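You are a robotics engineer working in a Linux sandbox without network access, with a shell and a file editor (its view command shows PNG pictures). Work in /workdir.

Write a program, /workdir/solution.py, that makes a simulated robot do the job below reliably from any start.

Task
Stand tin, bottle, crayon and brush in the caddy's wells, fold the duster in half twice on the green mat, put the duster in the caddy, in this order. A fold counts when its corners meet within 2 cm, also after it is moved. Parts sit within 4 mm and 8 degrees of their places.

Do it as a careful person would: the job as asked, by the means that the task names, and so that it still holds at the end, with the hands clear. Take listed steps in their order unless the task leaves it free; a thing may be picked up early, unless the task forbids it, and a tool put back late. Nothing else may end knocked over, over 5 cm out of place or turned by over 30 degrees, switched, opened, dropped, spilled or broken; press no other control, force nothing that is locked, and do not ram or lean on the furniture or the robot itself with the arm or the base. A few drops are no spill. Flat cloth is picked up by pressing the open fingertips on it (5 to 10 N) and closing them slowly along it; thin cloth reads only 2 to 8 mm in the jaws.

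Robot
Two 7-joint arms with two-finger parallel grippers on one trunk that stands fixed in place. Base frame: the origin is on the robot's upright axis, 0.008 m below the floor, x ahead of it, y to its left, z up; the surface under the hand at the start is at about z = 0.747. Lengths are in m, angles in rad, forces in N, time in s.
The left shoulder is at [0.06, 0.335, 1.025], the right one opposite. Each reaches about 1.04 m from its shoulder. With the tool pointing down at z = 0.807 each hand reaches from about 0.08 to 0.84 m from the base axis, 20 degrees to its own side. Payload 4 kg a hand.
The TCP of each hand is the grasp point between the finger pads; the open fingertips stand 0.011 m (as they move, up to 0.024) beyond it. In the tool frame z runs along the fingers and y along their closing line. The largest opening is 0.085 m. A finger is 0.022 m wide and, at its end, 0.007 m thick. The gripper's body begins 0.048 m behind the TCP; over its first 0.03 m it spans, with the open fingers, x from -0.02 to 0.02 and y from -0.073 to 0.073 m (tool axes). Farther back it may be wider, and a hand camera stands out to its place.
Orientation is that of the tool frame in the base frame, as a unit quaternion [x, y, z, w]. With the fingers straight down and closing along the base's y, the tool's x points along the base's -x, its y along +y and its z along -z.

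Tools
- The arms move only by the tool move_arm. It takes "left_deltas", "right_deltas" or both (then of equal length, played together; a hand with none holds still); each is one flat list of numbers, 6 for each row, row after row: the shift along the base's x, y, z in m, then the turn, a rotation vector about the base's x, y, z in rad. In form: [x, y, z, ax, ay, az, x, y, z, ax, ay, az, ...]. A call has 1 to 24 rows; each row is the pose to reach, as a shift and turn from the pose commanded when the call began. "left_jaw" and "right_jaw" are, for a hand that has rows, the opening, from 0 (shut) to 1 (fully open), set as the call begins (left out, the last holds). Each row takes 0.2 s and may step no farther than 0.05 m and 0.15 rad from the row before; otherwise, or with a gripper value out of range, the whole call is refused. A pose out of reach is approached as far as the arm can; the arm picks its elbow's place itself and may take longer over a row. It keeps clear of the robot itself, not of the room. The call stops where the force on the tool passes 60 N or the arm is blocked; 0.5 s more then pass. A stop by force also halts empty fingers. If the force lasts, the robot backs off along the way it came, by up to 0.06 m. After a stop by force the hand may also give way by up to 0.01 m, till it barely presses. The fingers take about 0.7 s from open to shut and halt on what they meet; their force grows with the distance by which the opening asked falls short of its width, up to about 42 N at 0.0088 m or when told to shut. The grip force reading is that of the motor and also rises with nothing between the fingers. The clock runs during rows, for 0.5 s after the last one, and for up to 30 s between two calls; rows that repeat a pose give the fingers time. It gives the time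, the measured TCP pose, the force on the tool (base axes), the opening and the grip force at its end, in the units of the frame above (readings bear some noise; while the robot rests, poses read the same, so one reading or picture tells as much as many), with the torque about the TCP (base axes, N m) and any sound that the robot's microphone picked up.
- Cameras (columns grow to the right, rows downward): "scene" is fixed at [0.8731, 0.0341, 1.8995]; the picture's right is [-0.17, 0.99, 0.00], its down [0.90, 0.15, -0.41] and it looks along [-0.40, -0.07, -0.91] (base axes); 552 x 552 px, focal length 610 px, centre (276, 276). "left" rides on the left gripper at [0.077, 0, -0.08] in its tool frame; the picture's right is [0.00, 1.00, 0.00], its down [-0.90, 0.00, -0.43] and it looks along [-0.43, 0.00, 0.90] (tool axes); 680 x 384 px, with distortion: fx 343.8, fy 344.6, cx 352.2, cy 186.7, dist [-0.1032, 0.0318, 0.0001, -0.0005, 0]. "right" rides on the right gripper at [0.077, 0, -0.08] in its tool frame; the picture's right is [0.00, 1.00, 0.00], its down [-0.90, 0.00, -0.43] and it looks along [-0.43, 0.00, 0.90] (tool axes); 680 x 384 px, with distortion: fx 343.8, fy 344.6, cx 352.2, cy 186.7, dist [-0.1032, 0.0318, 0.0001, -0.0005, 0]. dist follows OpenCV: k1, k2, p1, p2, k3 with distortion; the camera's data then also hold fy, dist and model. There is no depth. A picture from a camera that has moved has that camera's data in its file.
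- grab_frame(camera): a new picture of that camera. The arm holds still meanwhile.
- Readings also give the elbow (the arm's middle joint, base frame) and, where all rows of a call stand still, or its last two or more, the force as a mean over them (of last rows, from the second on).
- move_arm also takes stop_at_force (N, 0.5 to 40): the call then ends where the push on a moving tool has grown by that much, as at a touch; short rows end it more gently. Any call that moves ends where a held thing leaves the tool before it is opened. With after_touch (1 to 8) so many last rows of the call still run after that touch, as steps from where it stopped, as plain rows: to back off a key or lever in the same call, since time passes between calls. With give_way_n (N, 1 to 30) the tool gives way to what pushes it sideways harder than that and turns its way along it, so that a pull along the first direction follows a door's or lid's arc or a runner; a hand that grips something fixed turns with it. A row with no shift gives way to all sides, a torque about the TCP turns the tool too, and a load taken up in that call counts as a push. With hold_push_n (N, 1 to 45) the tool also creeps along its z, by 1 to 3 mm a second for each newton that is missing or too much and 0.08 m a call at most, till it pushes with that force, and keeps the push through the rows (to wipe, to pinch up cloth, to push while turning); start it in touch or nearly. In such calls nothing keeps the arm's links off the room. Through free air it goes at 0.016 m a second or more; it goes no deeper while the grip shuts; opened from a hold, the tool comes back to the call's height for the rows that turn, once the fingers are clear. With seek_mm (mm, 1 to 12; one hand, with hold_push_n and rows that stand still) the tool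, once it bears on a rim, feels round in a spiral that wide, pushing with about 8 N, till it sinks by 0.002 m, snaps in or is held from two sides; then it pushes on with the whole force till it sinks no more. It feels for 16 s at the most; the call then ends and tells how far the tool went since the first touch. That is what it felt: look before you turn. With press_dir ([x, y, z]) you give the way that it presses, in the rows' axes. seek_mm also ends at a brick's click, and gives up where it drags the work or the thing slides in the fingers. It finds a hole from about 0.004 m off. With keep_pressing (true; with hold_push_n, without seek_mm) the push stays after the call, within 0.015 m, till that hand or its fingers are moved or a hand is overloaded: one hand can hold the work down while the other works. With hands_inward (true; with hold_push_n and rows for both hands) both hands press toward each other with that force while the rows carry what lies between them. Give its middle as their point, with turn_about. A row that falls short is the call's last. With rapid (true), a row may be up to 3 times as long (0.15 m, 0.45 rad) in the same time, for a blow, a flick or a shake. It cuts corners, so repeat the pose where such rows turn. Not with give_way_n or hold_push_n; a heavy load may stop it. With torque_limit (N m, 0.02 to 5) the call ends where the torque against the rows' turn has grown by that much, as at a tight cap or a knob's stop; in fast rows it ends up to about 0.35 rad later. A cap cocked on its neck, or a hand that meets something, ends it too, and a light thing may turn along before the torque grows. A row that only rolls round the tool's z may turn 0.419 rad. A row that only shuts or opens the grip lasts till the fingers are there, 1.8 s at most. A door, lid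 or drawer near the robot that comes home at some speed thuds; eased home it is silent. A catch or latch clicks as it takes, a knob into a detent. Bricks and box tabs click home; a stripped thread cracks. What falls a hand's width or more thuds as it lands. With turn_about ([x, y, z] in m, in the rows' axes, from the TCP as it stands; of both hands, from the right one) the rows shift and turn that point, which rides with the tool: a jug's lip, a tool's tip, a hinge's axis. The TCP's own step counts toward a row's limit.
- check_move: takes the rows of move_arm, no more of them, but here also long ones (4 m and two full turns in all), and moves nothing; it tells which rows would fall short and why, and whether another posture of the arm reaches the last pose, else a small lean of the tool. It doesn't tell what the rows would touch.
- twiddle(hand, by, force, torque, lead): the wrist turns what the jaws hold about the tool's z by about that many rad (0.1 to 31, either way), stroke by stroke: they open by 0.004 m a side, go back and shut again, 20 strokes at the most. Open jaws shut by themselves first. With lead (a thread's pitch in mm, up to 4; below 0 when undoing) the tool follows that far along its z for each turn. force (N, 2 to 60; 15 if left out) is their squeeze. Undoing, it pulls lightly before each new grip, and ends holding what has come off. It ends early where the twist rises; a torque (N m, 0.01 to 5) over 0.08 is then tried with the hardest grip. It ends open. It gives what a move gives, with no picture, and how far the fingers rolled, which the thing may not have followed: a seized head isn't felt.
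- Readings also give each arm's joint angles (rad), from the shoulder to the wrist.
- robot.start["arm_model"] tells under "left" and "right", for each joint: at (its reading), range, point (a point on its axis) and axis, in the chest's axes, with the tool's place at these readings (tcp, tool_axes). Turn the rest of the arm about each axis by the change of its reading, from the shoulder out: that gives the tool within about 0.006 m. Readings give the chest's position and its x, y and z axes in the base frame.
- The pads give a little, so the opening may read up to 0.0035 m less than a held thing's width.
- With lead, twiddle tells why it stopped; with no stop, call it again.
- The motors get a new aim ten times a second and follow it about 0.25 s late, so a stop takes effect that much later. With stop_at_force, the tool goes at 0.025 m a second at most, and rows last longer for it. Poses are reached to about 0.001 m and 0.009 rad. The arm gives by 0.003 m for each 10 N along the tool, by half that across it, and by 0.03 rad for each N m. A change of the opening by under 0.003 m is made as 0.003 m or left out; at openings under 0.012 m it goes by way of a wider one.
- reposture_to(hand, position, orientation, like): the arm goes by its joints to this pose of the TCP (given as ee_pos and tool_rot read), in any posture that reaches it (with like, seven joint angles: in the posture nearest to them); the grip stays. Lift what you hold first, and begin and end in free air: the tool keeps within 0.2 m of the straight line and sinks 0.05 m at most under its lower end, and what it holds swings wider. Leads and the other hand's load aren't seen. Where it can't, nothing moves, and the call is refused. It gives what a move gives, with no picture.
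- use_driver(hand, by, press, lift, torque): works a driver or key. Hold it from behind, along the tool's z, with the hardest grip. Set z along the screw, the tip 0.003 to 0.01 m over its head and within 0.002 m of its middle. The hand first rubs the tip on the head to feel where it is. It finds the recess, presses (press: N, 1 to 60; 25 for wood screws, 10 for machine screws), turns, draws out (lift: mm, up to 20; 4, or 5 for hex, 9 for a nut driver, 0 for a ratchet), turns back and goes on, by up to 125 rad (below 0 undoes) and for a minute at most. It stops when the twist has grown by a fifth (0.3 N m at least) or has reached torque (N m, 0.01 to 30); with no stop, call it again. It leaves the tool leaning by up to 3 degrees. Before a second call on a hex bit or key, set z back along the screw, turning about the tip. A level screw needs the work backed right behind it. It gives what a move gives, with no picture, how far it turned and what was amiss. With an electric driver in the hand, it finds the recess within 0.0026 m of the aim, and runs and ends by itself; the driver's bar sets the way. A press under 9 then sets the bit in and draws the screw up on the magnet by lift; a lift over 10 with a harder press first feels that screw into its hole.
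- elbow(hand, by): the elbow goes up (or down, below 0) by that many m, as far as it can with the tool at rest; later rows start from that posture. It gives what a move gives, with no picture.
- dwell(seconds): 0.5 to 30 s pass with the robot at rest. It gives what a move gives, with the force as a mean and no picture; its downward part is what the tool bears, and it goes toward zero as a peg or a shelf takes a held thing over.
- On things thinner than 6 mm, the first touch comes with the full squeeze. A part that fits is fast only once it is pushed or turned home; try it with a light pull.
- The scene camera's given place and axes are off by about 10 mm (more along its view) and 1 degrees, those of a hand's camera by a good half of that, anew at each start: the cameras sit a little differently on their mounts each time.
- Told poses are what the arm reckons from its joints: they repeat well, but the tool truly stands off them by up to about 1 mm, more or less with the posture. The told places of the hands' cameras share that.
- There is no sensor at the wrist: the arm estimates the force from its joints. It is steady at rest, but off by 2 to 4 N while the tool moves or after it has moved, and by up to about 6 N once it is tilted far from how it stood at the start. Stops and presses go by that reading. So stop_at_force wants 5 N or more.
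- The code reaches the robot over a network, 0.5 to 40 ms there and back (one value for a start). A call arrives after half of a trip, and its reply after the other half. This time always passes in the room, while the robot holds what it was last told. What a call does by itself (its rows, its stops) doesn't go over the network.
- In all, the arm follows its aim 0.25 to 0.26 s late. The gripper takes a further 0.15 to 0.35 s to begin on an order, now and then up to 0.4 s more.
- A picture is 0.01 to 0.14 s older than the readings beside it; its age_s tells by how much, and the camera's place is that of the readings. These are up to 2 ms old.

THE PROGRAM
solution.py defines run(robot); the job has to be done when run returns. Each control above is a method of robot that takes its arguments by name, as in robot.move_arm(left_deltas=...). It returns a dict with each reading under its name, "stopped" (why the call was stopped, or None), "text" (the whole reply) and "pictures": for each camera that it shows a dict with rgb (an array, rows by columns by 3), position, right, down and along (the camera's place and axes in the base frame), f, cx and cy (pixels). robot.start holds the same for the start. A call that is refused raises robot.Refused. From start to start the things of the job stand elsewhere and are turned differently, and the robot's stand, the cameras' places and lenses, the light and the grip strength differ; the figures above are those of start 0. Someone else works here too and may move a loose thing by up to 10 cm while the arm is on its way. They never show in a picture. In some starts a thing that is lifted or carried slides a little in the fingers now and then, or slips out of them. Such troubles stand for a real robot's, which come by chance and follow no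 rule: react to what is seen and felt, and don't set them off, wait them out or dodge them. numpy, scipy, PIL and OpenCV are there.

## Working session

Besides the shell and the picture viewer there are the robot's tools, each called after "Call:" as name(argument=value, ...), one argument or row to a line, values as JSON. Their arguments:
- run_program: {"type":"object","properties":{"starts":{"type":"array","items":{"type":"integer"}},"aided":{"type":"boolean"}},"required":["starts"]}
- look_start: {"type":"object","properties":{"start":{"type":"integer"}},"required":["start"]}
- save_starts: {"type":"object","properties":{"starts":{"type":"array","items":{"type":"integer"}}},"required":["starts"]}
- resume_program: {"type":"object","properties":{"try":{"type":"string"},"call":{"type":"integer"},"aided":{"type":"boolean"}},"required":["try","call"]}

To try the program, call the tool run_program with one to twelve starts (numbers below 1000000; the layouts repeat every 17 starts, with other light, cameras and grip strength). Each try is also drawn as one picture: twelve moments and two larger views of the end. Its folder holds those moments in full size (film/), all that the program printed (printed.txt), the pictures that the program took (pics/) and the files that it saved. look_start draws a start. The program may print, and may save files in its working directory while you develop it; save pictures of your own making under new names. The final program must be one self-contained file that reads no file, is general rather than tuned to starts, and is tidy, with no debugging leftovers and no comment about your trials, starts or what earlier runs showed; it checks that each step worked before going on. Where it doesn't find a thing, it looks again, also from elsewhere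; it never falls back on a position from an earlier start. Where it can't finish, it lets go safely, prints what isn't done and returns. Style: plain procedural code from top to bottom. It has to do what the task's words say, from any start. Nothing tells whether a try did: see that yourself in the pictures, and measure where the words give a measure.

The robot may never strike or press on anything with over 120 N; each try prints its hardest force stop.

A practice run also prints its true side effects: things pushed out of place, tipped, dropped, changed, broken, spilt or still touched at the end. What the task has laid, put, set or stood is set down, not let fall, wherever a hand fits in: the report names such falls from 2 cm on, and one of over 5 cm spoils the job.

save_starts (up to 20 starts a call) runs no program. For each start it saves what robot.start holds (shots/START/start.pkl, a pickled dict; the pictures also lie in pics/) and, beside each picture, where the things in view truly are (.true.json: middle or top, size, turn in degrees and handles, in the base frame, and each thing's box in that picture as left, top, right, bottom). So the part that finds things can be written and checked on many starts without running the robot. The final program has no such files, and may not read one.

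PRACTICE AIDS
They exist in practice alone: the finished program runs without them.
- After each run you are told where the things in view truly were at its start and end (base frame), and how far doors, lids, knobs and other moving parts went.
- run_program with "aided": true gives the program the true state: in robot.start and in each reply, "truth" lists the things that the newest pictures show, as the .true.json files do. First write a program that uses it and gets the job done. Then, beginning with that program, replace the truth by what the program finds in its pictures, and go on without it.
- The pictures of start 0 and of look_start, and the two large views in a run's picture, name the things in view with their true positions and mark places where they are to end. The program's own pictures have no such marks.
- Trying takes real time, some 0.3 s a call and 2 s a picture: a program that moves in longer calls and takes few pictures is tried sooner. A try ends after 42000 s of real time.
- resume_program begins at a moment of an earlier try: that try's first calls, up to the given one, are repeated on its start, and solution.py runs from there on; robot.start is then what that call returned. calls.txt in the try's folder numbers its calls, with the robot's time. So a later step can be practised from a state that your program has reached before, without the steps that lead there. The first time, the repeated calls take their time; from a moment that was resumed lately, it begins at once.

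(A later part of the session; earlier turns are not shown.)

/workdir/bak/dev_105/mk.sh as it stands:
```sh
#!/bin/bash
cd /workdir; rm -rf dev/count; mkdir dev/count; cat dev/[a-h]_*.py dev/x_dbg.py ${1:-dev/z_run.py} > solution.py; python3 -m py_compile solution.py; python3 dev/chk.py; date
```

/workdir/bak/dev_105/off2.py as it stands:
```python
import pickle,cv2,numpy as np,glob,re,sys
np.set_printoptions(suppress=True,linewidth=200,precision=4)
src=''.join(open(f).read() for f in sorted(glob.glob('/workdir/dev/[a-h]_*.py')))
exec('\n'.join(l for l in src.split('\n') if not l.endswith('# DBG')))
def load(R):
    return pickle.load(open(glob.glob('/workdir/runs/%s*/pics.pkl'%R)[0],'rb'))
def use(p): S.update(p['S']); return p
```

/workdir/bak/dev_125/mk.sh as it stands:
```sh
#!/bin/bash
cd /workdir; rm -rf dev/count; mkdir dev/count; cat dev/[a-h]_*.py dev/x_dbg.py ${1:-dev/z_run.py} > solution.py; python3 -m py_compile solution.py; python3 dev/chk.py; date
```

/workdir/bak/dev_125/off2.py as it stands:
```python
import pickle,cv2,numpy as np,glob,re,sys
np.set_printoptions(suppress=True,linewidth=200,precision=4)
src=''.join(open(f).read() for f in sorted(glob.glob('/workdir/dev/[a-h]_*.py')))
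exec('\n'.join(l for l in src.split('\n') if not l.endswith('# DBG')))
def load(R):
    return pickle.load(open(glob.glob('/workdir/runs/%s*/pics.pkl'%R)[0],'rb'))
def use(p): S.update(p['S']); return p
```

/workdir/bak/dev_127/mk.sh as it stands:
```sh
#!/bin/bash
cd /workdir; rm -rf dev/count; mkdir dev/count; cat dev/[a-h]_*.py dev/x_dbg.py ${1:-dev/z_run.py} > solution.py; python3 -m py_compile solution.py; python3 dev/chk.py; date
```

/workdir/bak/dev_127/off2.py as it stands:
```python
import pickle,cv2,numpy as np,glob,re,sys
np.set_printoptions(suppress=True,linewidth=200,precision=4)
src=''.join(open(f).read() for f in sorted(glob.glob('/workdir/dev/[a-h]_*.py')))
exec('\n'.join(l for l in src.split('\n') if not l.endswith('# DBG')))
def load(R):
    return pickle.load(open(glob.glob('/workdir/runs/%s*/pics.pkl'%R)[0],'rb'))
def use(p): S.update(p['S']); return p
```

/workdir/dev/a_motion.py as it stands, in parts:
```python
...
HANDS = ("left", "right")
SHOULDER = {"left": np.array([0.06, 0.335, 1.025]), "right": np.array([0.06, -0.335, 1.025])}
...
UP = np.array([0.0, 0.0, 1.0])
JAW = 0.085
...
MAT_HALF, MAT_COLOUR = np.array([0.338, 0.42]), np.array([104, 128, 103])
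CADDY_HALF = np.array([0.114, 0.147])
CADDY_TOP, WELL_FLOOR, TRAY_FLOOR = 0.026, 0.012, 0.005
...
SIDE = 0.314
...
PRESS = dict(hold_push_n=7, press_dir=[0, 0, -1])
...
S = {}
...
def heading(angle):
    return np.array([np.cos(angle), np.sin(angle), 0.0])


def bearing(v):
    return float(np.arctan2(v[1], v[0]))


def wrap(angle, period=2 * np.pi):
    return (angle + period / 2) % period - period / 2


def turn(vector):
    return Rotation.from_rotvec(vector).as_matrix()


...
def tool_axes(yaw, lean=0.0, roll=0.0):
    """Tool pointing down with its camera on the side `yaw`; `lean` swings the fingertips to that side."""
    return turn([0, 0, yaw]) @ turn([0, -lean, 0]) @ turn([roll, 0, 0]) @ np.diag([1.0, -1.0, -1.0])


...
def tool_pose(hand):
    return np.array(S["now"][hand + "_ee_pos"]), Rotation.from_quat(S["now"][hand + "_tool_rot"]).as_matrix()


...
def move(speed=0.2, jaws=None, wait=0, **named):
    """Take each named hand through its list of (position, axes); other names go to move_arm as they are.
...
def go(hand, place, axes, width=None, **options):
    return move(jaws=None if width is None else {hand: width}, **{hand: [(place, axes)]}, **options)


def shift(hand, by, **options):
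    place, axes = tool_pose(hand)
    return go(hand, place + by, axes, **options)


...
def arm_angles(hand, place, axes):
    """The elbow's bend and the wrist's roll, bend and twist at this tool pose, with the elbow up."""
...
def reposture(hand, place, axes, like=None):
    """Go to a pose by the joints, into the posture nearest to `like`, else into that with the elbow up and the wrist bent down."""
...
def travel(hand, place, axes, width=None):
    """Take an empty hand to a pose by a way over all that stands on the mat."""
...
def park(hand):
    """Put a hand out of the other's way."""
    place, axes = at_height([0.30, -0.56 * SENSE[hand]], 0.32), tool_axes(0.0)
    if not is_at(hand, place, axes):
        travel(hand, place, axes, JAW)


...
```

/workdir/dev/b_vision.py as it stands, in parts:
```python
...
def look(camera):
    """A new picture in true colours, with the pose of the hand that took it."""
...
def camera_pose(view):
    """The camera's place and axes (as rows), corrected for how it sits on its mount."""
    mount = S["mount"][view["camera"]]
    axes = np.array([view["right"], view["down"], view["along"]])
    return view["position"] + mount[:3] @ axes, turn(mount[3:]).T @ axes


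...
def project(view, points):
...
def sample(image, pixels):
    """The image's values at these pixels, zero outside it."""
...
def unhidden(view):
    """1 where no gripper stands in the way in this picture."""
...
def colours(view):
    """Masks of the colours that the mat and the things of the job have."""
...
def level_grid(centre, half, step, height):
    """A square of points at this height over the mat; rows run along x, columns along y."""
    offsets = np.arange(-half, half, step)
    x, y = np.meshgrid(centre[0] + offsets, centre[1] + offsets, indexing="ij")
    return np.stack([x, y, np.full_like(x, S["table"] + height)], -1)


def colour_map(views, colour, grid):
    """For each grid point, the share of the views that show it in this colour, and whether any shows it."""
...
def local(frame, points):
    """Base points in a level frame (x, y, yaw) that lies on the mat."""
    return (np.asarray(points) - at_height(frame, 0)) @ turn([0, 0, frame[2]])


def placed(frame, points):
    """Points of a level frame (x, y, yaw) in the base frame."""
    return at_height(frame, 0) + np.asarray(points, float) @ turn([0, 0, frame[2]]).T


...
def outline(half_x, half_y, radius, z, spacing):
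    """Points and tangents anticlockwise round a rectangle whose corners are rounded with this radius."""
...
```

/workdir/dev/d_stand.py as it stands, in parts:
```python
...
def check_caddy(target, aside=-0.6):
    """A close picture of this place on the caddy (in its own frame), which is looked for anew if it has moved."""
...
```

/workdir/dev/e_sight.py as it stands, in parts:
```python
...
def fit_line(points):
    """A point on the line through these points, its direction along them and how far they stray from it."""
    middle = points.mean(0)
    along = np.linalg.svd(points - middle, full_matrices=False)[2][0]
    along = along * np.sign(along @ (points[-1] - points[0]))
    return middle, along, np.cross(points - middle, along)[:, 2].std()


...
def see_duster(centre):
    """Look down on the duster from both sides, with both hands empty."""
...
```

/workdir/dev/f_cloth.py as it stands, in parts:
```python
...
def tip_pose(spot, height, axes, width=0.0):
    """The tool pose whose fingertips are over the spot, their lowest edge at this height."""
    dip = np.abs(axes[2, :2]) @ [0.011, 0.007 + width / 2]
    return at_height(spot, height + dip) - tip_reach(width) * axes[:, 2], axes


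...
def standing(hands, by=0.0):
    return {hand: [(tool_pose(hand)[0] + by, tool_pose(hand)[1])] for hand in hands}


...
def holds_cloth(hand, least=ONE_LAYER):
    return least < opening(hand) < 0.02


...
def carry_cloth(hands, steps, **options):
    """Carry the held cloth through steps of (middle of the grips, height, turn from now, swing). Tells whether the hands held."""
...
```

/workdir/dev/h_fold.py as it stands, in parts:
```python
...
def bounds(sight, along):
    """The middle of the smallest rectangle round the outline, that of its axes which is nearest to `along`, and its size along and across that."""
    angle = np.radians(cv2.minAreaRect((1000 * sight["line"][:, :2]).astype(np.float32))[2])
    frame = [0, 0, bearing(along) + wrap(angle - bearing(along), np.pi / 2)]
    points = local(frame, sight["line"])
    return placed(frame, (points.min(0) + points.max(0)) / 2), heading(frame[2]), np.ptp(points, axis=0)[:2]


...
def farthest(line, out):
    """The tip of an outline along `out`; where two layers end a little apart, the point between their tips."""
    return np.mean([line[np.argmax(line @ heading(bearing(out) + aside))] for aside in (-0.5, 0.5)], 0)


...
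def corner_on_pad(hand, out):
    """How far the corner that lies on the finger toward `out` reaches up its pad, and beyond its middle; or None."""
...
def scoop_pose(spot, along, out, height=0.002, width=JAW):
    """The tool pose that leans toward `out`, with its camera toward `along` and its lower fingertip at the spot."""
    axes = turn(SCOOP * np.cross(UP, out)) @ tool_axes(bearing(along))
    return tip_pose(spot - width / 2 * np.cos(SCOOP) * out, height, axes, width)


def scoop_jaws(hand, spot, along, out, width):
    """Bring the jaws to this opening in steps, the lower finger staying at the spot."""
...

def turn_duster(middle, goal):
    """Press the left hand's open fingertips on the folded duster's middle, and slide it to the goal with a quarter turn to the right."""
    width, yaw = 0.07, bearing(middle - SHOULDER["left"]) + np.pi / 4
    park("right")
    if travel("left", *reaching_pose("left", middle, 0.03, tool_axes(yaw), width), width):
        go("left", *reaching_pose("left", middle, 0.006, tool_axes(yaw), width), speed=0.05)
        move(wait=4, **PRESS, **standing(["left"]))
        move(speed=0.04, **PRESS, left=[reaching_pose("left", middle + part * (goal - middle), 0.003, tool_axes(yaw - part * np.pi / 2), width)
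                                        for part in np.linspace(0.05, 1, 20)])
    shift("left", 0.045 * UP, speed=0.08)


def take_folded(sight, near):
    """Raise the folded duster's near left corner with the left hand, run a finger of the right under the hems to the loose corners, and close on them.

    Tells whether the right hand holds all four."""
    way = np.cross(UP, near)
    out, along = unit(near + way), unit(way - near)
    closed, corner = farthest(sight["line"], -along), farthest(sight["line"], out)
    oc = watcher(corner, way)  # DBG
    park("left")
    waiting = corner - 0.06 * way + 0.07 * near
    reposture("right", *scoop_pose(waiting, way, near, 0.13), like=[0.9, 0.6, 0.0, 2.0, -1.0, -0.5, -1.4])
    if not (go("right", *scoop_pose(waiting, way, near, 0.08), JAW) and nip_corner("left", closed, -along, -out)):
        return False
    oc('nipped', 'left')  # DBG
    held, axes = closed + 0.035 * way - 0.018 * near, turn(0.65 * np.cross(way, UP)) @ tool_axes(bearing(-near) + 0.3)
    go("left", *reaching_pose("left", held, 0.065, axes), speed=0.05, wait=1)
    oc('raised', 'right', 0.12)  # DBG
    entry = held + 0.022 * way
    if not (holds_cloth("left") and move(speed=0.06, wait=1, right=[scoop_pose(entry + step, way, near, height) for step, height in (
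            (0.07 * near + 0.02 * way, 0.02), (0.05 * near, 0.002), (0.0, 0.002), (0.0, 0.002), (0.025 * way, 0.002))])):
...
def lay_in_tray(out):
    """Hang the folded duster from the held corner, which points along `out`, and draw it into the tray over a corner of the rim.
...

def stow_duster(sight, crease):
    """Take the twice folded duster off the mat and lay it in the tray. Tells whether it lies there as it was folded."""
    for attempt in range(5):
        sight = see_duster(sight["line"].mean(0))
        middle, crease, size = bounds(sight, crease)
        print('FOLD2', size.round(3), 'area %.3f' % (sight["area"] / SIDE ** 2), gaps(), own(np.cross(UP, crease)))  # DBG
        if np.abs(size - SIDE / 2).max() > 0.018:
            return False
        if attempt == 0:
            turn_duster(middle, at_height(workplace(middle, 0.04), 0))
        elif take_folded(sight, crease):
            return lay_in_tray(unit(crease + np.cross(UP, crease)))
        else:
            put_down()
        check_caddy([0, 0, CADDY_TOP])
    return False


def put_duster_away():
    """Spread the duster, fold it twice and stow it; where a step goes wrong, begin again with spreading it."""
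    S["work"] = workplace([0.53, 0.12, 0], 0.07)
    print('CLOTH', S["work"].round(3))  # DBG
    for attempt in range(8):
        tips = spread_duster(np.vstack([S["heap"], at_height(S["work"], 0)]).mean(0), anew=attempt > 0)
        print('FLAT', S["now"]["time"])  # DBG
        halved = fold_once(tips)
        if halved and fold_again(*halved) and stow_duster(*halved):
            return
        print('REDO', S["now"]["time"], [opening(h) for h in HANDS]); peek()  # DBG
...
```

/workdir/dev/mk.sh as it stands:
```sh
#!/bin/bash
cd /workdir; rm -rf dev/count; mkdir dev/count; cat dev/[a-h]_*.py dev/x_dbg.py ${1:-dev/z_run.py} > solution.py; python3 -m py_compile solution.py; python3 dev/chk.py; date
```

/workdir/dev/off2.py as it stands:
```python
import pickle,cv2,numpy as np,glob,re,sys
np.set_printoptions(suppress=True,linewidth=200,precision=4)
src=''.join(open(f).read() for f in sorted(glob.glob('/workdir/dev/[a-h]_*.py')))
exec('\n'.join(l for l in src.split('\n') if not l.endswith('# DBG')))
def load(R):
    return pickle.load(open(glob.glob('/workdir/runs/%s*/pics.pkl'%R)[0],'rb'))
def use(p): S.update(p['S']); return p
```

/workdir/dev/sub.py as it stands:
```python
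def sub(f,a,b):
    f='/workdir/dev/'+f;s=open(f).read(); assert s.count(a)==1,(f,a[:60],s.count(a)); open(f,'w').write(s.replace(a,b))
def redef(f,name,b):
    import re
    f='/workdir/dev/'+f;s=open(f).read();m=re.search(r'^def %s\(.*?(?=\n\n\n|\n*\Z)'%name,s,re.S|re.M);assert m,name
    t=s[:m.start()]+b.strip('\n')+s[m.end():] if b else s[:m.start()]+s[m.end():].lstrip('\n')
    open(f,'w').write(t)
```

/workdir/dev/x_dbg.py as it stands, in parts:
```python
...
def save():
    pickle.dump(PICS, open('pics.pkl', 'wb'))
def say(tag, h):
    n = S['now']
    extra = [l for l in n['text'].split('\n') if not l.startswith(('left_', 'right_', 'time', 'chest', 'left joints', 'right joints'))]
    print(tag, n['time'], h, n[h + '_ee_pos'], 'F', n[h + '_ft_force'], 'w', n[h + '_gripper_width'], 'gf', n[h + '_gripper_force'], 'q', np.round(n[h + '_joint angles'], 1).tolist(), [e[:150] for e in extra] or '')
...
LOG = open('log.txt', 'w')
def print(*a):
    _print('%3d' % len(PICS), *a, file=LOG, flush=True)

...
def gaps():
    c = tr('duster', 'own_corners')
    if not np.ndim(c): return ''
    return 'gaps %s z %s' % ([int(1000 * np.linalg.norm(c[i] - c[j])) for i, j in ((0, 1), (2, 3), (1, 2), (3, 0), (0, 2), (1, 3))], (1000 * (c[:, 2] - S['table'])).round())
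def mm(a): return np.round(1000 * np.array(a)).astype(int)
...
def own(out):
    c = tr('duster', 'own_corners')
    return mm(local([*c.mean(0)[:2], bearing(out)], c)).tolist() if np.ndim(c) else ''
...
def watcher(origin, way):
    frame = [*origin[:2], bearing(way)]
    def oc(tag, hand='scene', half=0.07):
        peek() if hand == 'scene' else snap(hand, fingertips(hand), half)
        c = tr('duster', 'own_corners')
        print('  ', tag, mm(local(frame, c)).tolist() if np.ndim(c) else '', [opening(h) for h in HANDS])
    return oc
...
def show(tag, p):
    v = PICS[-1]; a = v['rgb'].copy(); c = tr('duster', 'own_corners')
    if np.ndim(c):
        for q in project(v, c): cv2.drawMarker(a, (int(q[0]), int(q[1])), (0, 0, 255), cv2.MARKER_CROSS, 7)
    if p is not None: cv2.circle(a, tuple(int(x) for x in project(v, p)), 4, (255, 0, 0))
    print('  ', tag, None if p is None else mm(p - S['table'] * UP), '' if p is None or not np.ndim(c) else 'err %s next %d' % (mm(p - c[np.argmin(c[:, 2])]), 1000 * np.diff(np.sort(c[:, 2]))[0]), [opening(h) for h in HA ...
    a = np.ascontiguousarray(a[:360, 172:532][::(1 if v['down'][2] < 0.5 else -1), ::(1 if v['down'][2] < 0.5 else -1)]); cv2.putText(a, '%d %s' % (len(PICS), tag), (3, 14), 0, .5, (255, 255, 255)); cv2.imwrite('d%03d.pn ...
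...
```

View /workdir/dev/t.png

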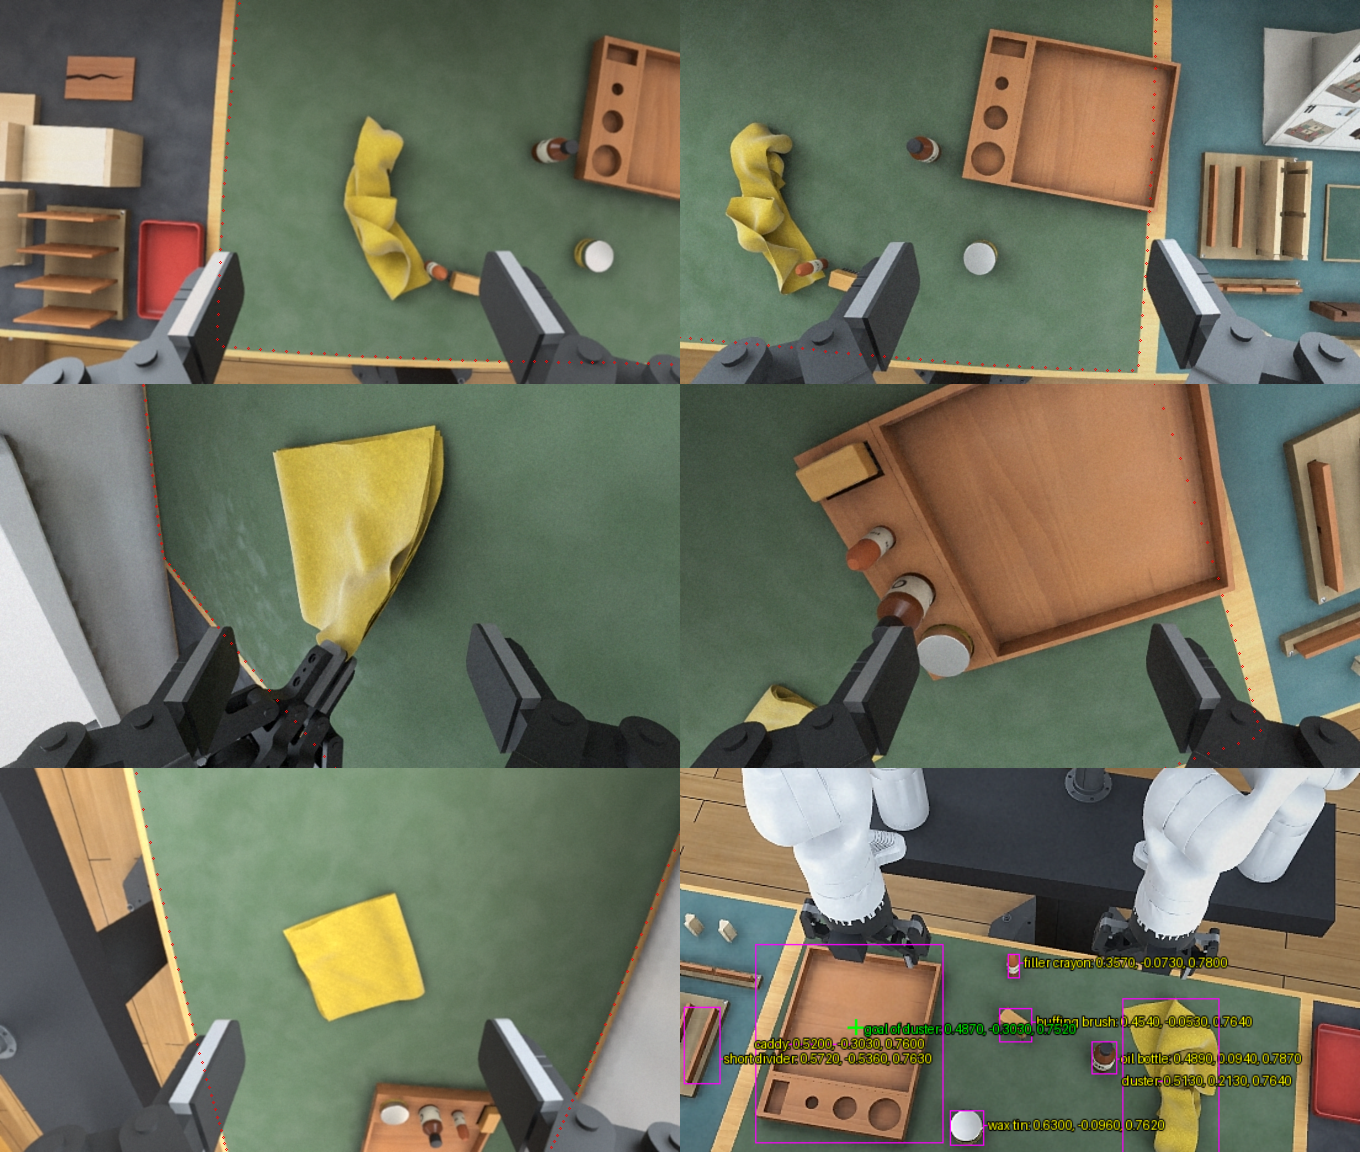

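View /workdir/runs/127_start184/film.png

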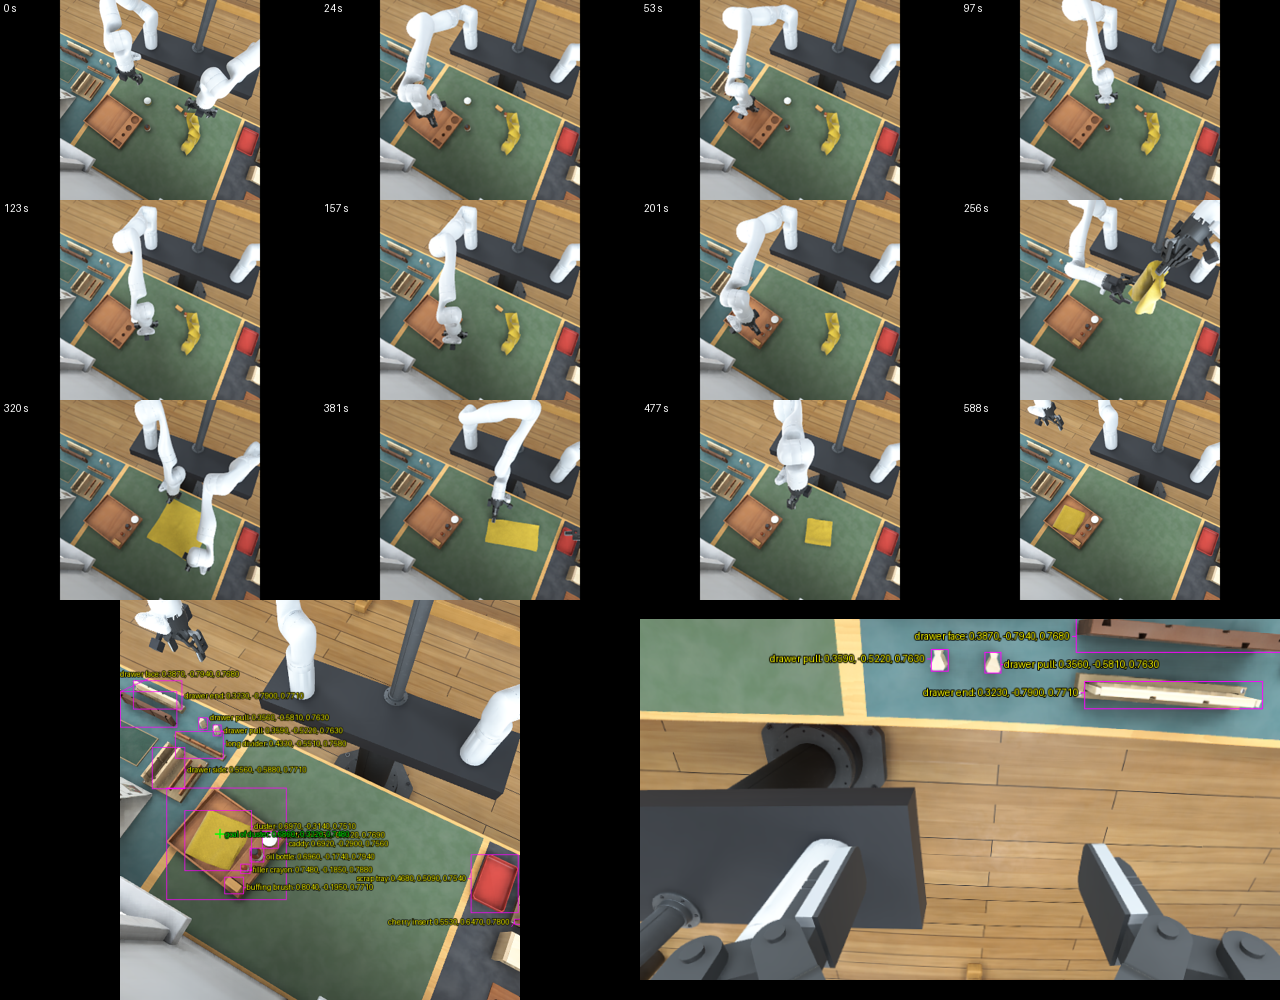

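```bash
cd /workdir; cat > /tmp/e.py <<'E'
exec(open('/workdir/dev/off2.py').read())
ims=[]
for R in ('127_start184','127_start199','127_start192'):
  P=load(R)
  n=0
  for k,p in enumerate(P[:90]):
    if k<14 or p['camera']=='scene': continue
    use(p)
    cam=camera_pose(p)[0]; c=local(S['mat'],cam)
    x=np.arange(-0.04,0.02,0.00025); y=np.arange(-0.4,0.4,0.002)
    g=placed(S['mat'],np.stack(np.meshgrid(x-MAT_HALF[0],y,[0],indexing='ij'),-1)[:,:,0])
    px=project(p,g); ok=(sample(unhidden(p),px)>.99).all(0)
    d=np.linalg.norm(g[160]-cam,axis=1); ok&=d<0.5
    if ok.sum()<40: continue
    j=np.flatnonzero(ok); j=j[np.argsort(d[j])[:40]]; j.sort()
    a=sample(p['rgb'],px)[:,j]
    prof=a.mean(1); gr=np.gradient(ndimage.gaussian_filter1d(prof[:,0],2))
    i1=np.argmin(gr); i0=np.argmax(gr[:i1]) if i1 else 0
    print(R,k,p['camera'][0],'cam',(c+[MAT_HALF[0],0,0]).round(2),'y %.2f'%y[j].mean(),'mat %.1f bench %.1f  w %.1f'%(1000*x[i1],1000*x[i0],1000*(x[i1]-x[i0])))
    ims.append(cv2.resize(a[::-1],(100,240)).astype(np.uint8))
cv2.imwrite('dev/t.png',np.hstack(ims[:18])[...,::-1])
E
python3 /tmp/e.py; cat dev/y20.py dev/rp.py; ls dev/rp; python3 - <<'E'
import pickle
import glob
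f=glob.glob('/workdir/shots/*/start.pkl')[0]
d=pickle.load(open(f,'rb'))
print(d['arm_model']['right'])
E
```

```text
127_start184 24 r cam [0.22 0.08 0.25] y 0.08 mat -3.0 bench -14.0  w 11.0
127_start184 25 r cam [0.15 0.15 0.21] y 0.15 mat -3.5 bench -14.2  w 10.8
127_start184 31 r cam [0.2  0.02 0.25] y 0.03 mat -3.2 bench -14.2  w 11.0
127_start184 37 l cam [0.22 0.4  0.43] y 0.36 mat -2.7 bench -14.0  w 11.3
127_start184 38 r cam [ 0.22 -0.04  0.43] y 0.00 mat -3.0 bench -14.2  w 11.3
127_start184 53 l cam [0.21 0.33 0.43] y 0.32 mat -3.2 bench -14.2  w 11.0
127_start184 54 r cam [ 0.21 -0.11  0.44] y -0.09 mat -3.0 bench -14.5  w 11.5
127_start184 55 l cam [0.23 0.33 0.43] y 0.32 mat -2.7 bench -14.0  w 11.3
127_start184 56 r cam [ 0.23 -0.11  0.44] y -0.10 mat -3.2 bench -14.5  w 11.3
127_start184 57 l cam [0.23 0.4  0.43] y 0.36 mat -3.2 bench -14.5  w 11.3
127_start184 69 l cam [0.23 0.4  0.43] y 0.36 mat -3.2 bench -14.2  w 11.0
127_start184 70 r cam [ 0.22 -0.04  0.43] y 0.00 mat -3.0 bench -14.2  w 11.3
127_start199 14 r cam [0.12 0.06 0.12] y 0.06 mat -15.2 bench -26.0  w 10.8
127_start199 17 r cam [ 0.29 -0.39  0.28] y -0.31 mat -10.0 bench -21.0  w 11.0
127_start199 23 r cam [ 0.26 -0.39  0.28] y -0.32 mat -9.7 bench -20.7  w 11.0
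127_start199 24 r cam [ 0.2  -0.    0.24] y 0.02 mat -14.2 bench -25.5  w 11.3
127_start199 25 r cam [0.18 0.09 0.19] y 0.09 mat -16.0 bench -27.0  w 11.0
127_start199 28 r cam [ 0.22 -0.36  0.21] y -0.22 mat -14.0 bench -29.7  w 15.8
127_start199 29 r cam [ 0.24 -0.38  0.28] y -0.32 mat -9.7 bench -20.7  w 11.0
127_start199 34 r cam [ 0.16 -0.37  0.2 ] y -0.35 mat 6.8 bench 1.8  w 5.0
127_start199 35 r cam [ 0.21 -0.38  0.28] y -0.34 mat -9.5 bench -20.5  w 11.0
127_start199 36 l cam [0.18 0.45 0.43] y 0.36 mat -18.7 bench -29.7  w 11.0
127_start199 37 r cam [ 0.17 -0.    0.41] y 0.09 mat -13.0 bench -24.0  w 11.0
127_start199 52 l cam [0.23 0.34 0.43] y 0.33 mat -18.2 bench -29.2  w 11.0
127_start199 53 r cam [ 0.22 -0.11  0.42] y -0.05 mat -11.0 bench -22.5  w 11.5
127_start199 54 l cam [0.22 0.34 0.43] y 0.33 mat -18.2 bench -29.2  w 11.0
127_start199 55 r cam [ 0.22 -0.11  0.43] y -0.06 mat -11.0 bench -22.5  w 11.5
127_start199 70 r cam [ 0.27 -0.27  0.28] y -0.26 mat -10.5 bench -21.5  w 11.0
127_start199 83 r cam [ 0.27 -0.28  0.28] y -0.26 mat -10.5 bench -21.5  w 11.0
127_start199 87 l cam [0.23 0.34 0.43] y 0.33 mat -18.7 bench -29.7  w 11.0
127_start199 88 r cam [ 0.22 -0.11  0.42] y -0.05 mat -11.5 bench -22.7  w 11.3
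127_start192 18 r cam [ 0.19 -0.06  0.24] y -0.06 mat -1.7 bench -13.0  w 11.3
127_start192 19 r cam [0.14 0.   0.22] y 0.07 mat -3.0 bench -14.0  w 11.0
127_start192 24 r cam [ 0.13 -0.15  0.24] y -0.15 mat -1.2 bench -12.5  w 11.3
127_start192 25 r cam [ 0.09 -0.08  0.21] y -0.06 mat -1.7 bench -13.0  w 11.3
127_start192 26 r cam [ 0.09 -0.06  0.15] y -0.03 mat -2.0 bench -13.0  w 11.0
127_start192 27 r cam [ 0.09 -0.06  0.15] y -0.04 mat -2.0 bench -13.0  w 11.0
127_start192 30 r cam [0.13 0.03 0.24] y 0.03 mat -3.0 bench -14.2  w 11.3
127_start192 31 r cam [0.11 0.09 0.16] y 0.09 mat -2.7 bench -26.2  w 23.5
127_start192 36 l cam [0.13 0.49 0.43] y 0.36 mat -5.0 bench -16.7  w 11.8
127_start192 37 r cam [0.14 0.05 0.43] y 0.07 mat -3.5 bench -15.0  w 11.5
127_start192 52 l cam [0.21 0.41 0.43] y 0.36 mat -5.2 bench -16.5  w 11.3
127_start192 53 r cam [ 0.21 -0.02  0.43] y -0.00 mat -3.2 bench -14.5  w 11.3
127_start192 54 l cam [0.22 0.41 0.43] y 0.36 mat -5.2 bench -16.5  w 11.3
127_start192 55 r cam [ 0.22 -0.03  0.43] y -0.01 mat -3.5 bench -14.7  w 11.3
127_start192 56 l cam [0.22 0.41 0.43] y 0.36 mat -5.2 bench -16.5  w 11.3
127_start192 57 r cam [ 0.23 -0.03  0.43] y -0.01 mat -3.5 bench -14.7  w 11.3
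127_start192 58 l cam [0.21 0.41 0.43] y 0.36 mat -5.0 bench -16.5  w 11.5
127_start192 70 l cam [0.21 0.41 0.44] y 0.36 mat -4.7 bench -16.0  w 11.3
127_start192 71 r cam [ 0.22 -0.03  0.43] y -0.00 mat -3.2 bench -14.7  w 11.5
127_start192 73 l cam [0.22 0.33 0.43] y 0.31 mat -4.7 bench -16.0  w 11.3
127_start192 74 r cam [ 0.23 -0.11  0.43] y -0.10 mat -2.5 bench -13.7  w 11.3
127_start192 85 r cam [ 0.38 -0.25  0.27] y -0.20 mat -1.2 bench -12.0  w 10.8
127_start192 86 l cam [0.22 0.37 0.43] y 0.36 mat -4.7 bench -16.2  w 11.5
127_start192 87 r cam [ 0.23 -0.06  0.43] y -0.05 mat -3.0 bench -14.2  w 11.3


def run(robot):
    resume(robot)
    try:
        centre = at_height(workplace([0.56, 0.19, 0], 0.04), 0)
        print(stow_duster(dict(line=np.array([centre])), -heading(bearing(centre + [0.2, 0, 0]))))
    except Exception:
        import traceback; traceback.print_exc(file=LOG)
    save()
import sys,pickle
for a in sys.argv[1:]:
    R,n=a.split(':'); n=int(n)
    P=pickle.load(open('/workdir/runs/%s/pics.pkl'%R,'rb'))[n-1]
    l=[l for l in open('/workdir/runs/%s/calls.txt'%R) if 'grab_frame' in l]
    N=len(pickle.load(open('/workdir/runs/%s/pics.pkl'%R,'rb')))
    pickle.dump(dict(S=P['S'],t=P['t'],p=P['hands']['left'][0]),open('/workdir/dev/rp/%s_%d.pkl'%(R,n),'wb'))
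    print(R,n,P['t'],l[n-1+len(l)-N].strip()[:50])
031_start12_45.pkl
031_start13_57.pkl
031_start14_60.pkl
031_start14_65.pkl
031_start2_49.pkl
031_start4_49.pkl
034_start2_5.pkl
035_start4_5.pkl
054_start2_4.pkl
070_start2_17.pkl
105_start119_36.pkl
105_start131_36.pkl
110_start137_103.pkl
110_start139_53.pkl
110_start140_83.pkl
110_start145_62.pkl
113_start157_74.pkl
113_start159_100.pkl
125_start170_124.pkl
125_start179_74.pkl
{'at': [-0.33615, 0.46688, -0.84875, 1.50762, 0.3557, 1.32767, 2.59635], 'range': [[-3.05433, 3.05433], [-2.19911, 2.19911], [-3.05433, 3.05433], [0.03491, 2.53073], [-3.05433, 3.05433], [-2.04204, 2.04204], [-3.05433, 3.05433]], 'point': [[0.06, -0.33, -0.1284], [0.0582, -0.3351, 0.0], [0.1455, -0.3723, 0.1879], [0.2322, -0.3982, 0.3779], [0.4026, -0.2879, 0.3299], [0.4904, -0.2344, 0.3045], [0.4904, -0.2342, 0.137]], 'axis': [[0.0, 0.0, 1.0], [0.3298, 0.944, 0.0], [-0.4249, 0.1484, -0.893], [-0.4147, 0.845, 0.3377], [-0.8299, -0.5034, 0.2404], [-0.5186, 0.855, -0.0002], [-0.0004, 0.0001, 1.0]], 'slides': [False, False, False, False, False, False, False], 'tcp': [0.4904, -0.2343, -0.005], 'tool_axes': [[-1.0, -0.0001, -0.0004], [-0.0001, 1.0, -0.0001], [0.0004, -0.0001, -1.0]]}
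```

```bash
cd /workdir; cp dev/h_fold.py dev/old_h_fold3.txt; cp dev/f_cloth.py dev/old_f_cloth3.txt; cat > /tmp/p.py <<'E'
import sys; sys.path.insert(0,'/workdir/dev')
from sub import *
redef('f_cloth.py','nip_corner','')
open('/workdir/dev/b_vision.py','a').write('''

def find_bench_edge(views):
    """A frame on the bench's near edge, from where the mat ends in these pictures; x points onto the bench. None if it doesn't show."""
    across, along = np.meshgrid(np.arange(-0.045, 0.045, 0.0005) - MAT_HALF[0], np.arange(-0.3, 0.38, 0.005))
    grid = placed(S["mat"], np.stack([across, along, 0 * along], -1))
    share, seen = colour_map(views, "green", grid)
    green = share > 0.5
    clean = seen.all(1) & green[:, -1] & (np.diff(green).sum(1) == 1)
    points = grid[clean, green.argmax(1)[clean]]
    for reach in (0.01, 0.004, 0.002):
        if len(points) < 20:
            return None
        middle, left, _ = fit_line(points)
        points = points[np.abs(np.cross(points - middle, left)[:, 2]) < reach]
    return np.r_[(middle + BENCH_STRIP * np.cross(UP, left))[:2], bearing(left) - np.pi / 2]
''')
sub('a_motion.py','CADDY_HALF = ','BENCH_STRIP, OVERHANG = 0.012, 0.034\nCADDY_HALF = ')
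redef('h_fold.py','turn_duster','''
def slide_duster(middle, goal, spin):
    """Press the left hand's open fingertips on the folded duster's middle, and slide that to the goal, turning it by `spin`."""
    width, yaw = 0.07, bearing((middle + goal) / 2 - SHOULDER["left"]) - spin / 2
    park("right")
    if travel("left", *tip_pose(middle, 0.03, tool_axes(yaw), width), width):
        go("left", *tip_pose(middle, 0.006, tool_axes(yaw), width), speed=0.05)
        move(wait=4, **PRESS, **standing(["left"]))
        move(speed=0.04, wait=1, **PRESS, left=[tip_pose(middle + part * (goal - middle), 0.003, tool_axes(yaw + part * spin), width)
                                                for part in np.linspace(0, 1, 2 + int(abs(spin) / 0.08))[1:]])
    shift("left", 0.045 * UP, speed=0.08)
''')
redef('h_fold.py','take_folded','''
def overhang_place(edge):
    """A place on the bench's edge that is clear of the caddy, and the way off the bench there that keeps the right wrist off the left arm."""
    rim = local(edge, placed(S["caddy"], outline(*CADDY_HALF, 0, 0, 0.01)[0]))
    place = placed(edge, [0, max(local(edge, [0.32, 0.13, 0])[1], rim[:, 1].max() + 0.145), 0])
    return place, -heading(edge[2] + 4 * max(place[1] - 0.19, 0))


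def take_overhang(place, out):
    """Bring a finger of the right hand up under the corner that hangs over the bench's edge at this place, close on it and lift it.

    Tells whether all its layers came along."""
    along, spot = np.cross(out, UP), place + 0.004 * out
    oc = watcher(place, out)  # DBG
    park("left")
    way_in = [scoop_pose(spot + away * out, along, out, height) for away, height in (
        (0.04, 0.13), (0.045, -0.005), (0.03, -0.03), (0.003, -0.038), (0.0, -0.02), (0.0, 0.002))]
    reposture("right", *way_in[0])
    oc('over', 'right', 0.2)  # DBG
    move(speed=0.06, jaws={"right": JAW}, wait=1, right=way_in[1:4]); oc('under', 'right', 0.1); way_in = way_in[3:]  # DBG
    if not move(speed=0.06, jaws={"right": JAW}, wait=1, right=way_in[1:]):
        shift("right", 0.045 * out, speed=0.06)
        return False
    print('on pad', mm(corner_on_pad("right", out) or 0)); oc('up', 'right')  # DBG
    scoop_jaws("right", spot, along, out, 0.0)
    oc('shut', 'right')  # DBG
    if not (holds_cloth("right") and carry_cloth(["right"], [(spot - 0.025 * out, 0.045, 0.0, 0.5 * np.cross(UP, out))], speed=0.06, wait=1)):
        return False
    oc('lifted', 'right', 0.1)  # DBG
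    return True
''')
redef('h_fold.py','stow_duster','''
def stow_duster(sight, crease):
    """Slide the twice folded duster till its loose corners hang over the bench's edge, take it by them and lay it in the tray.

    Tells whether it lies there as it was folded."""
    middle, loose = sight["line"].mean(0), bearing(crease) + 0.75 * np.pi
    for _ in range(5):
        sight = see_duster(middle)
        middle, side, size = bounds(sight, heading(loose + np.pi / 4))
        edge, loose = find_bench_edge(sight["views"]), bearing(side) - np.pi / 4
        print('FOLD2', size.round(3), 'area %.3f' % (sight["area"] / SIDE ** 2), gaps(), own(heading(loose)), middle.round(3), round(loose, 3))  # DBG
        if edge is None or np.abs(size - SIDE / 2).max() > 0.018:
            return False
        place, out = overhang_place(edge)
        spin = wrap(bearing(out) - loose)
        goal = place + OVERHANG * out - turn(spin * UP) @ (farthest(sight["line"], heading(loose)) - middle)
        print('   goal', goal.round(3), round(spin, 3), edge.round(3), place.round(3))  # DBG
        if abs(spin) > 0.2 or np.linalg.norm(goal - middle) > 0.09:
            slide_duster(middle, goal - 0.065 * out, spin)
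            middle, loose = goal - 0.065 * out, loose + spin
            check_caddy([0, 0, CADDY_TOP])
            continue
        slide_duster(middle, goal, spin)
        if take_overhang(place, out):
            return lay_in_tray(out)
        slide_duster(goal, goal - 0.065 * out, 0.0)
    return False
''')
E
python3 /tmp/p.py; cat > /tmp/e.py <<'E'
exec(open('/workdir/dev/off2.py').read())
for R in sorted(glob.glob('runs/127_*')):
  P=load(R[5:])
  for k,p in enumerate(P):
    if p['tag'].startswith('see_duster<stow') and p['camera']=='left':
        use(p); e=find_bench_edge(P[k:k+2]); pl,out=overhang_place(e); al=np.cross(out,UP)
        print(R[-3:],k,(1000*(local(S['mat'],pl)+[MAT_HALF[0],0,0])).round(1)[:2],round(e[2]-S['mat'][2],4),pl.round(3),round(bearing(-out)-e[2],2),[np.round(arm_angles('right',*scoop_pose(pl,al,out,h,w)),1) for h,w in ((.13,JAW),(-.04,JAW),(0,0))],np.round(arm_angles('left',*tip_pose(pl-0.079*out,0,tool_axes(0),.07)),1))
        break
  del P
E
python3 /tmp/e.py
```

```text
184 69 [-12.9 107.7] -0.001 [0.313 0.13  0.743] 0.0 [array([ 1.7, -0.9,  1. , -0.5]), array([ 1.7, -1.2,  0.8, -1. ]), array([ 1.7, -1.1,  0.9, -0.9])] [2.  0.  0.4 0.6]
185 69 [-14.3 214.1] 0.0129 [0.37  0.124 0.732] 0.0 [array([ 1.6, -1. ,  1. , -0.5]), array([ 1.7, -1.2,  0.8, -0.9]), array([ 1.7, -1.1,  0.8, -0.9])] [ 1.9 -0.   0.5  0.5]Traceback (most recent call last):
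  File "/tmp/e.py", line 6, in <module>
    use(p); e=find_bench_edge(P[k:k+2]); pl,out=overhang_place(e); al=np.cross(out,UP)
                                                ~~~~~~~~~~~~~~^^^
  File "<string>", line 1855, in overhang_place
  File "<string>", line 400, in local
  File "<string>", line 68, in at_height
TypeError: 'NoneType' object is not subscriptable
```

```bash
cd /workdir; cat > /tmp/e2.py <<'E'
exec(open('/workdir/dev/off2.py').read())
P=load('127_start186')
for k,p in enumerate(P):
    if p['tag'].startswith('see_duster<stow') and p['camera']=='left':
        use(p); ims=[]; print(S['mat'])
        for p in P[k:k+2]+P[:2]:
            a=p['rgb'].copy()
            for q in project(p,placed(S['mat'],outline(*MAT_HALF,0,0,0.02)[0])): cv2.circle(a,(int(q[0]),int(q[1])),1,(255,0,0))
            ims.append(np.hstack([a,np.dstack([colours(p)['green']*255]*3).astype(np.uint8)]))
        cv2.imwrite('dev/t.png',cv2.resize(np.vstack(ims),None,fx=.7,fy=.7)[...,::-1])
        break
E
python3 /tmp/e2.py
```

```text
[0.6299 0.1326 0.048 ]
```

View /workdir/dev/t.png

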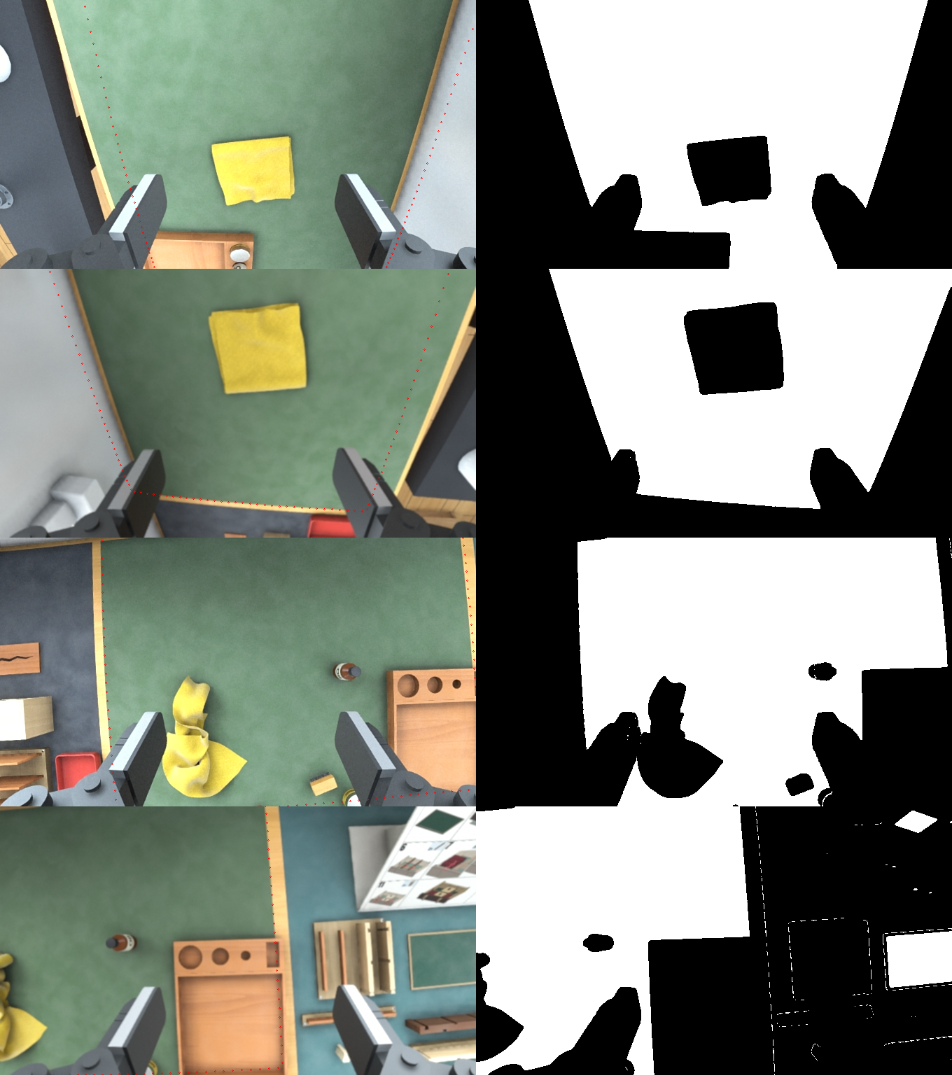

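```bash
cd /workdir; cat > /tmp/e2.py <<'E'
exec(open('/workdir/dev/off2.py').read())
P=load('127_start186'); ims=[]
for k,p in enumerate(P[14:120]):
    if p['camera']=='scene': continue
    use(p); c=camera_pose(p)[0]
    if c[0]<0.36 and len(ims)<4 and c[2]>.95:
        g=level_grid([0.15,0.1],0.25,0.001,0.740-S['table'])[::-1,::-1]
        a=sample(p['rgb'],project(p,g)).astype(np.uint8).copy()
        for x in np.arange(0,0.3,0.05): r=int((0.4-x)*1000); cv2.line(a,(0,r),(500,r),(255,0,0)); cv2.putText(a,'%.2f'%x,(0,r),0,.4,(255,255,255))
        ims.append(a); print(k,c)
cv2.imwrite('dev/t.png',np.hstack(ims)[...,::-1])
E
python3 /tmp/e2.py
```

```text
10 [0.3583 0.214  0.9899]
```

View /workdir/dev/t.png

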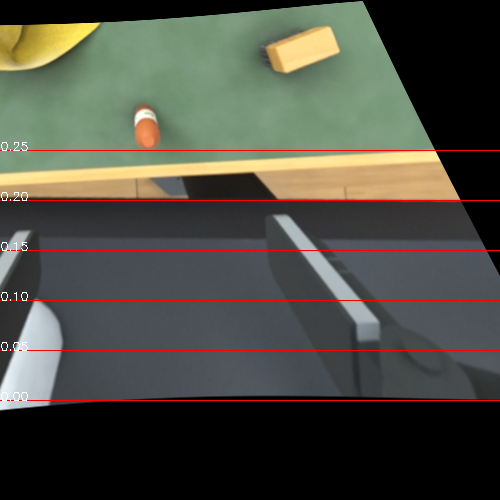

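```bash
cd /workdir; cat > dev/y21.py <<'E'


def run(robot):
    S.clear()
    S.update(robot=robot, now=robot.start, table=0.748, poses={}, gains={}, mount={camera: np.zeros(6) for camera in HANDS + ("scene",)})
    try:
        park("left")
        out = np.array([-1.0, 0, 0]); along = np.cross(out, UP)
        reposture("right", *scoop_pose(np.array([0.2, 0.15, 0]), along, out, 0.13)); look('right')
        go("right", *scoop_pose(np.array([0.2, 0.15, 0]), along, out, 0.05)); look('right'); look('scene')
        p, a = tool_pose("right")
        for x in (0.2, 0.22, 0.24, 0.26):
            rows = [v for h in np.arange(0.02, -0.07, -0.005) for v in list(scoop_pose(np.array([x, 0.15, 0]), along, out, h)[0] - p) + [0, 0, 0]]
            print(x, robot.check_move(right_deltas=[float(v) for v in rows])['text'])
        for h in (0.01, 0.0, -0.01, -0.02, -0.03, -0.04):
            ok = go("right", *scoop_pose(np.array([0.224, 0.15, 0]), along, out, h), speed=0.025, stop_at_force=6, wait=2)
            say('h %s %s %s' % (h, ok, mm(tool_pose("right")[0] - scoop_pose(np.array([0.224, 0.15, 0]), along, out, h)[0])), 'right'); look('right')
            if not ok: break
        look('scene')
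        shift("right", 0.06 * UP)
    except Exception:
        import traceback; traceback.print_exc(file=LOG)
    save()
E
dev/mk.sh dev/y21.py
```

```text
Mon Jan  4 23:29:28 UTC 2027
```

Call:
run_program(
  starts=[16],
  aided=true,
)

```text
start 16: the program ran to its end; ended at 21 s after 24 calls; force stops 0; side effects: none; picture: runs/128_start16/film.png
truly, at the start (base frame, m): caddy middle [0.448, -0.195, 0.76], turned -89.0 degrees; wax tin middle [0.307, -0.003, 0.761], turned 177.0 degrees; oil bottle middle [0.591, 0.029, 0.787], turned -64.0 degrees; filler crayon middle [0.288, 0.205, 0.78], turned -57.0 degrees; buffing brush middle [0.352, 0.071, 0.763], turned 112.0 degrees; duster middle [0.457, 0.343, 0.768], its own corners [[0.583, 0.358, 0.751], [0.483, 0.352, 0.747], [0.397, 0.232, 0.748], [0.466, 0.396, 0.775]], 24% lying open; green mat top [0.581, 0.129, 0.747], turned 94.0 degrees; caddy top [0.415, -0.196, 0.752], turned 91.0 degrees; short divider middle [0.549, -0.389, 0.763], turned -86.0 degrees; short divider middle [0.551, -0.431, 0.763], turned -86.0 degrees; drawer side middle [0.554, -0.474, 0.775], turned -86.0 degrees; long divider middle [0.427, -0.452, 0.763], turned -86.0 degrees; drawer pull middle [0.351, -0.432, 0.768], turned -86.0 degrees; drawer side middle [0.557, -0.519, 0.775], turned -86.0 degrees
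truly, at the end (base frame, m): caddy middle [0.448, -0.195, 0.76], turned -89.0 degrees; wax tin middle [0.307, -0.003, 0.761], turned 177.0 degrees; oil bottle middle [0.591, 0.029, 0.787], turned -64.0 degrees; filler crayon middle [0.288, 0.205, 0.78], turned -57.0 degrees; buffing brush middle [0.352, 0.071, 0.763], turned 112.0 degrees; duster middle [0.457, 0.343, 0.768], its own corners [[0.583, 0.358, 0.751], [0.483, 0.352, 0.747], [0.397, 0.232, 0.748], [0.466, 0.396, 0.775]], 24% lying open; green mat top [0.581, 0.129, 0.747], turned 94.0 degrees; caddy top [0.415, -0.196, 0.752], turned 91.0 degrees; scrap tray middle [0.336, 0.604, 0.758], turned -86.0 degrees; shelf unit middle [0.492, 0.75, 0.795], turned -86.0 degrees
```

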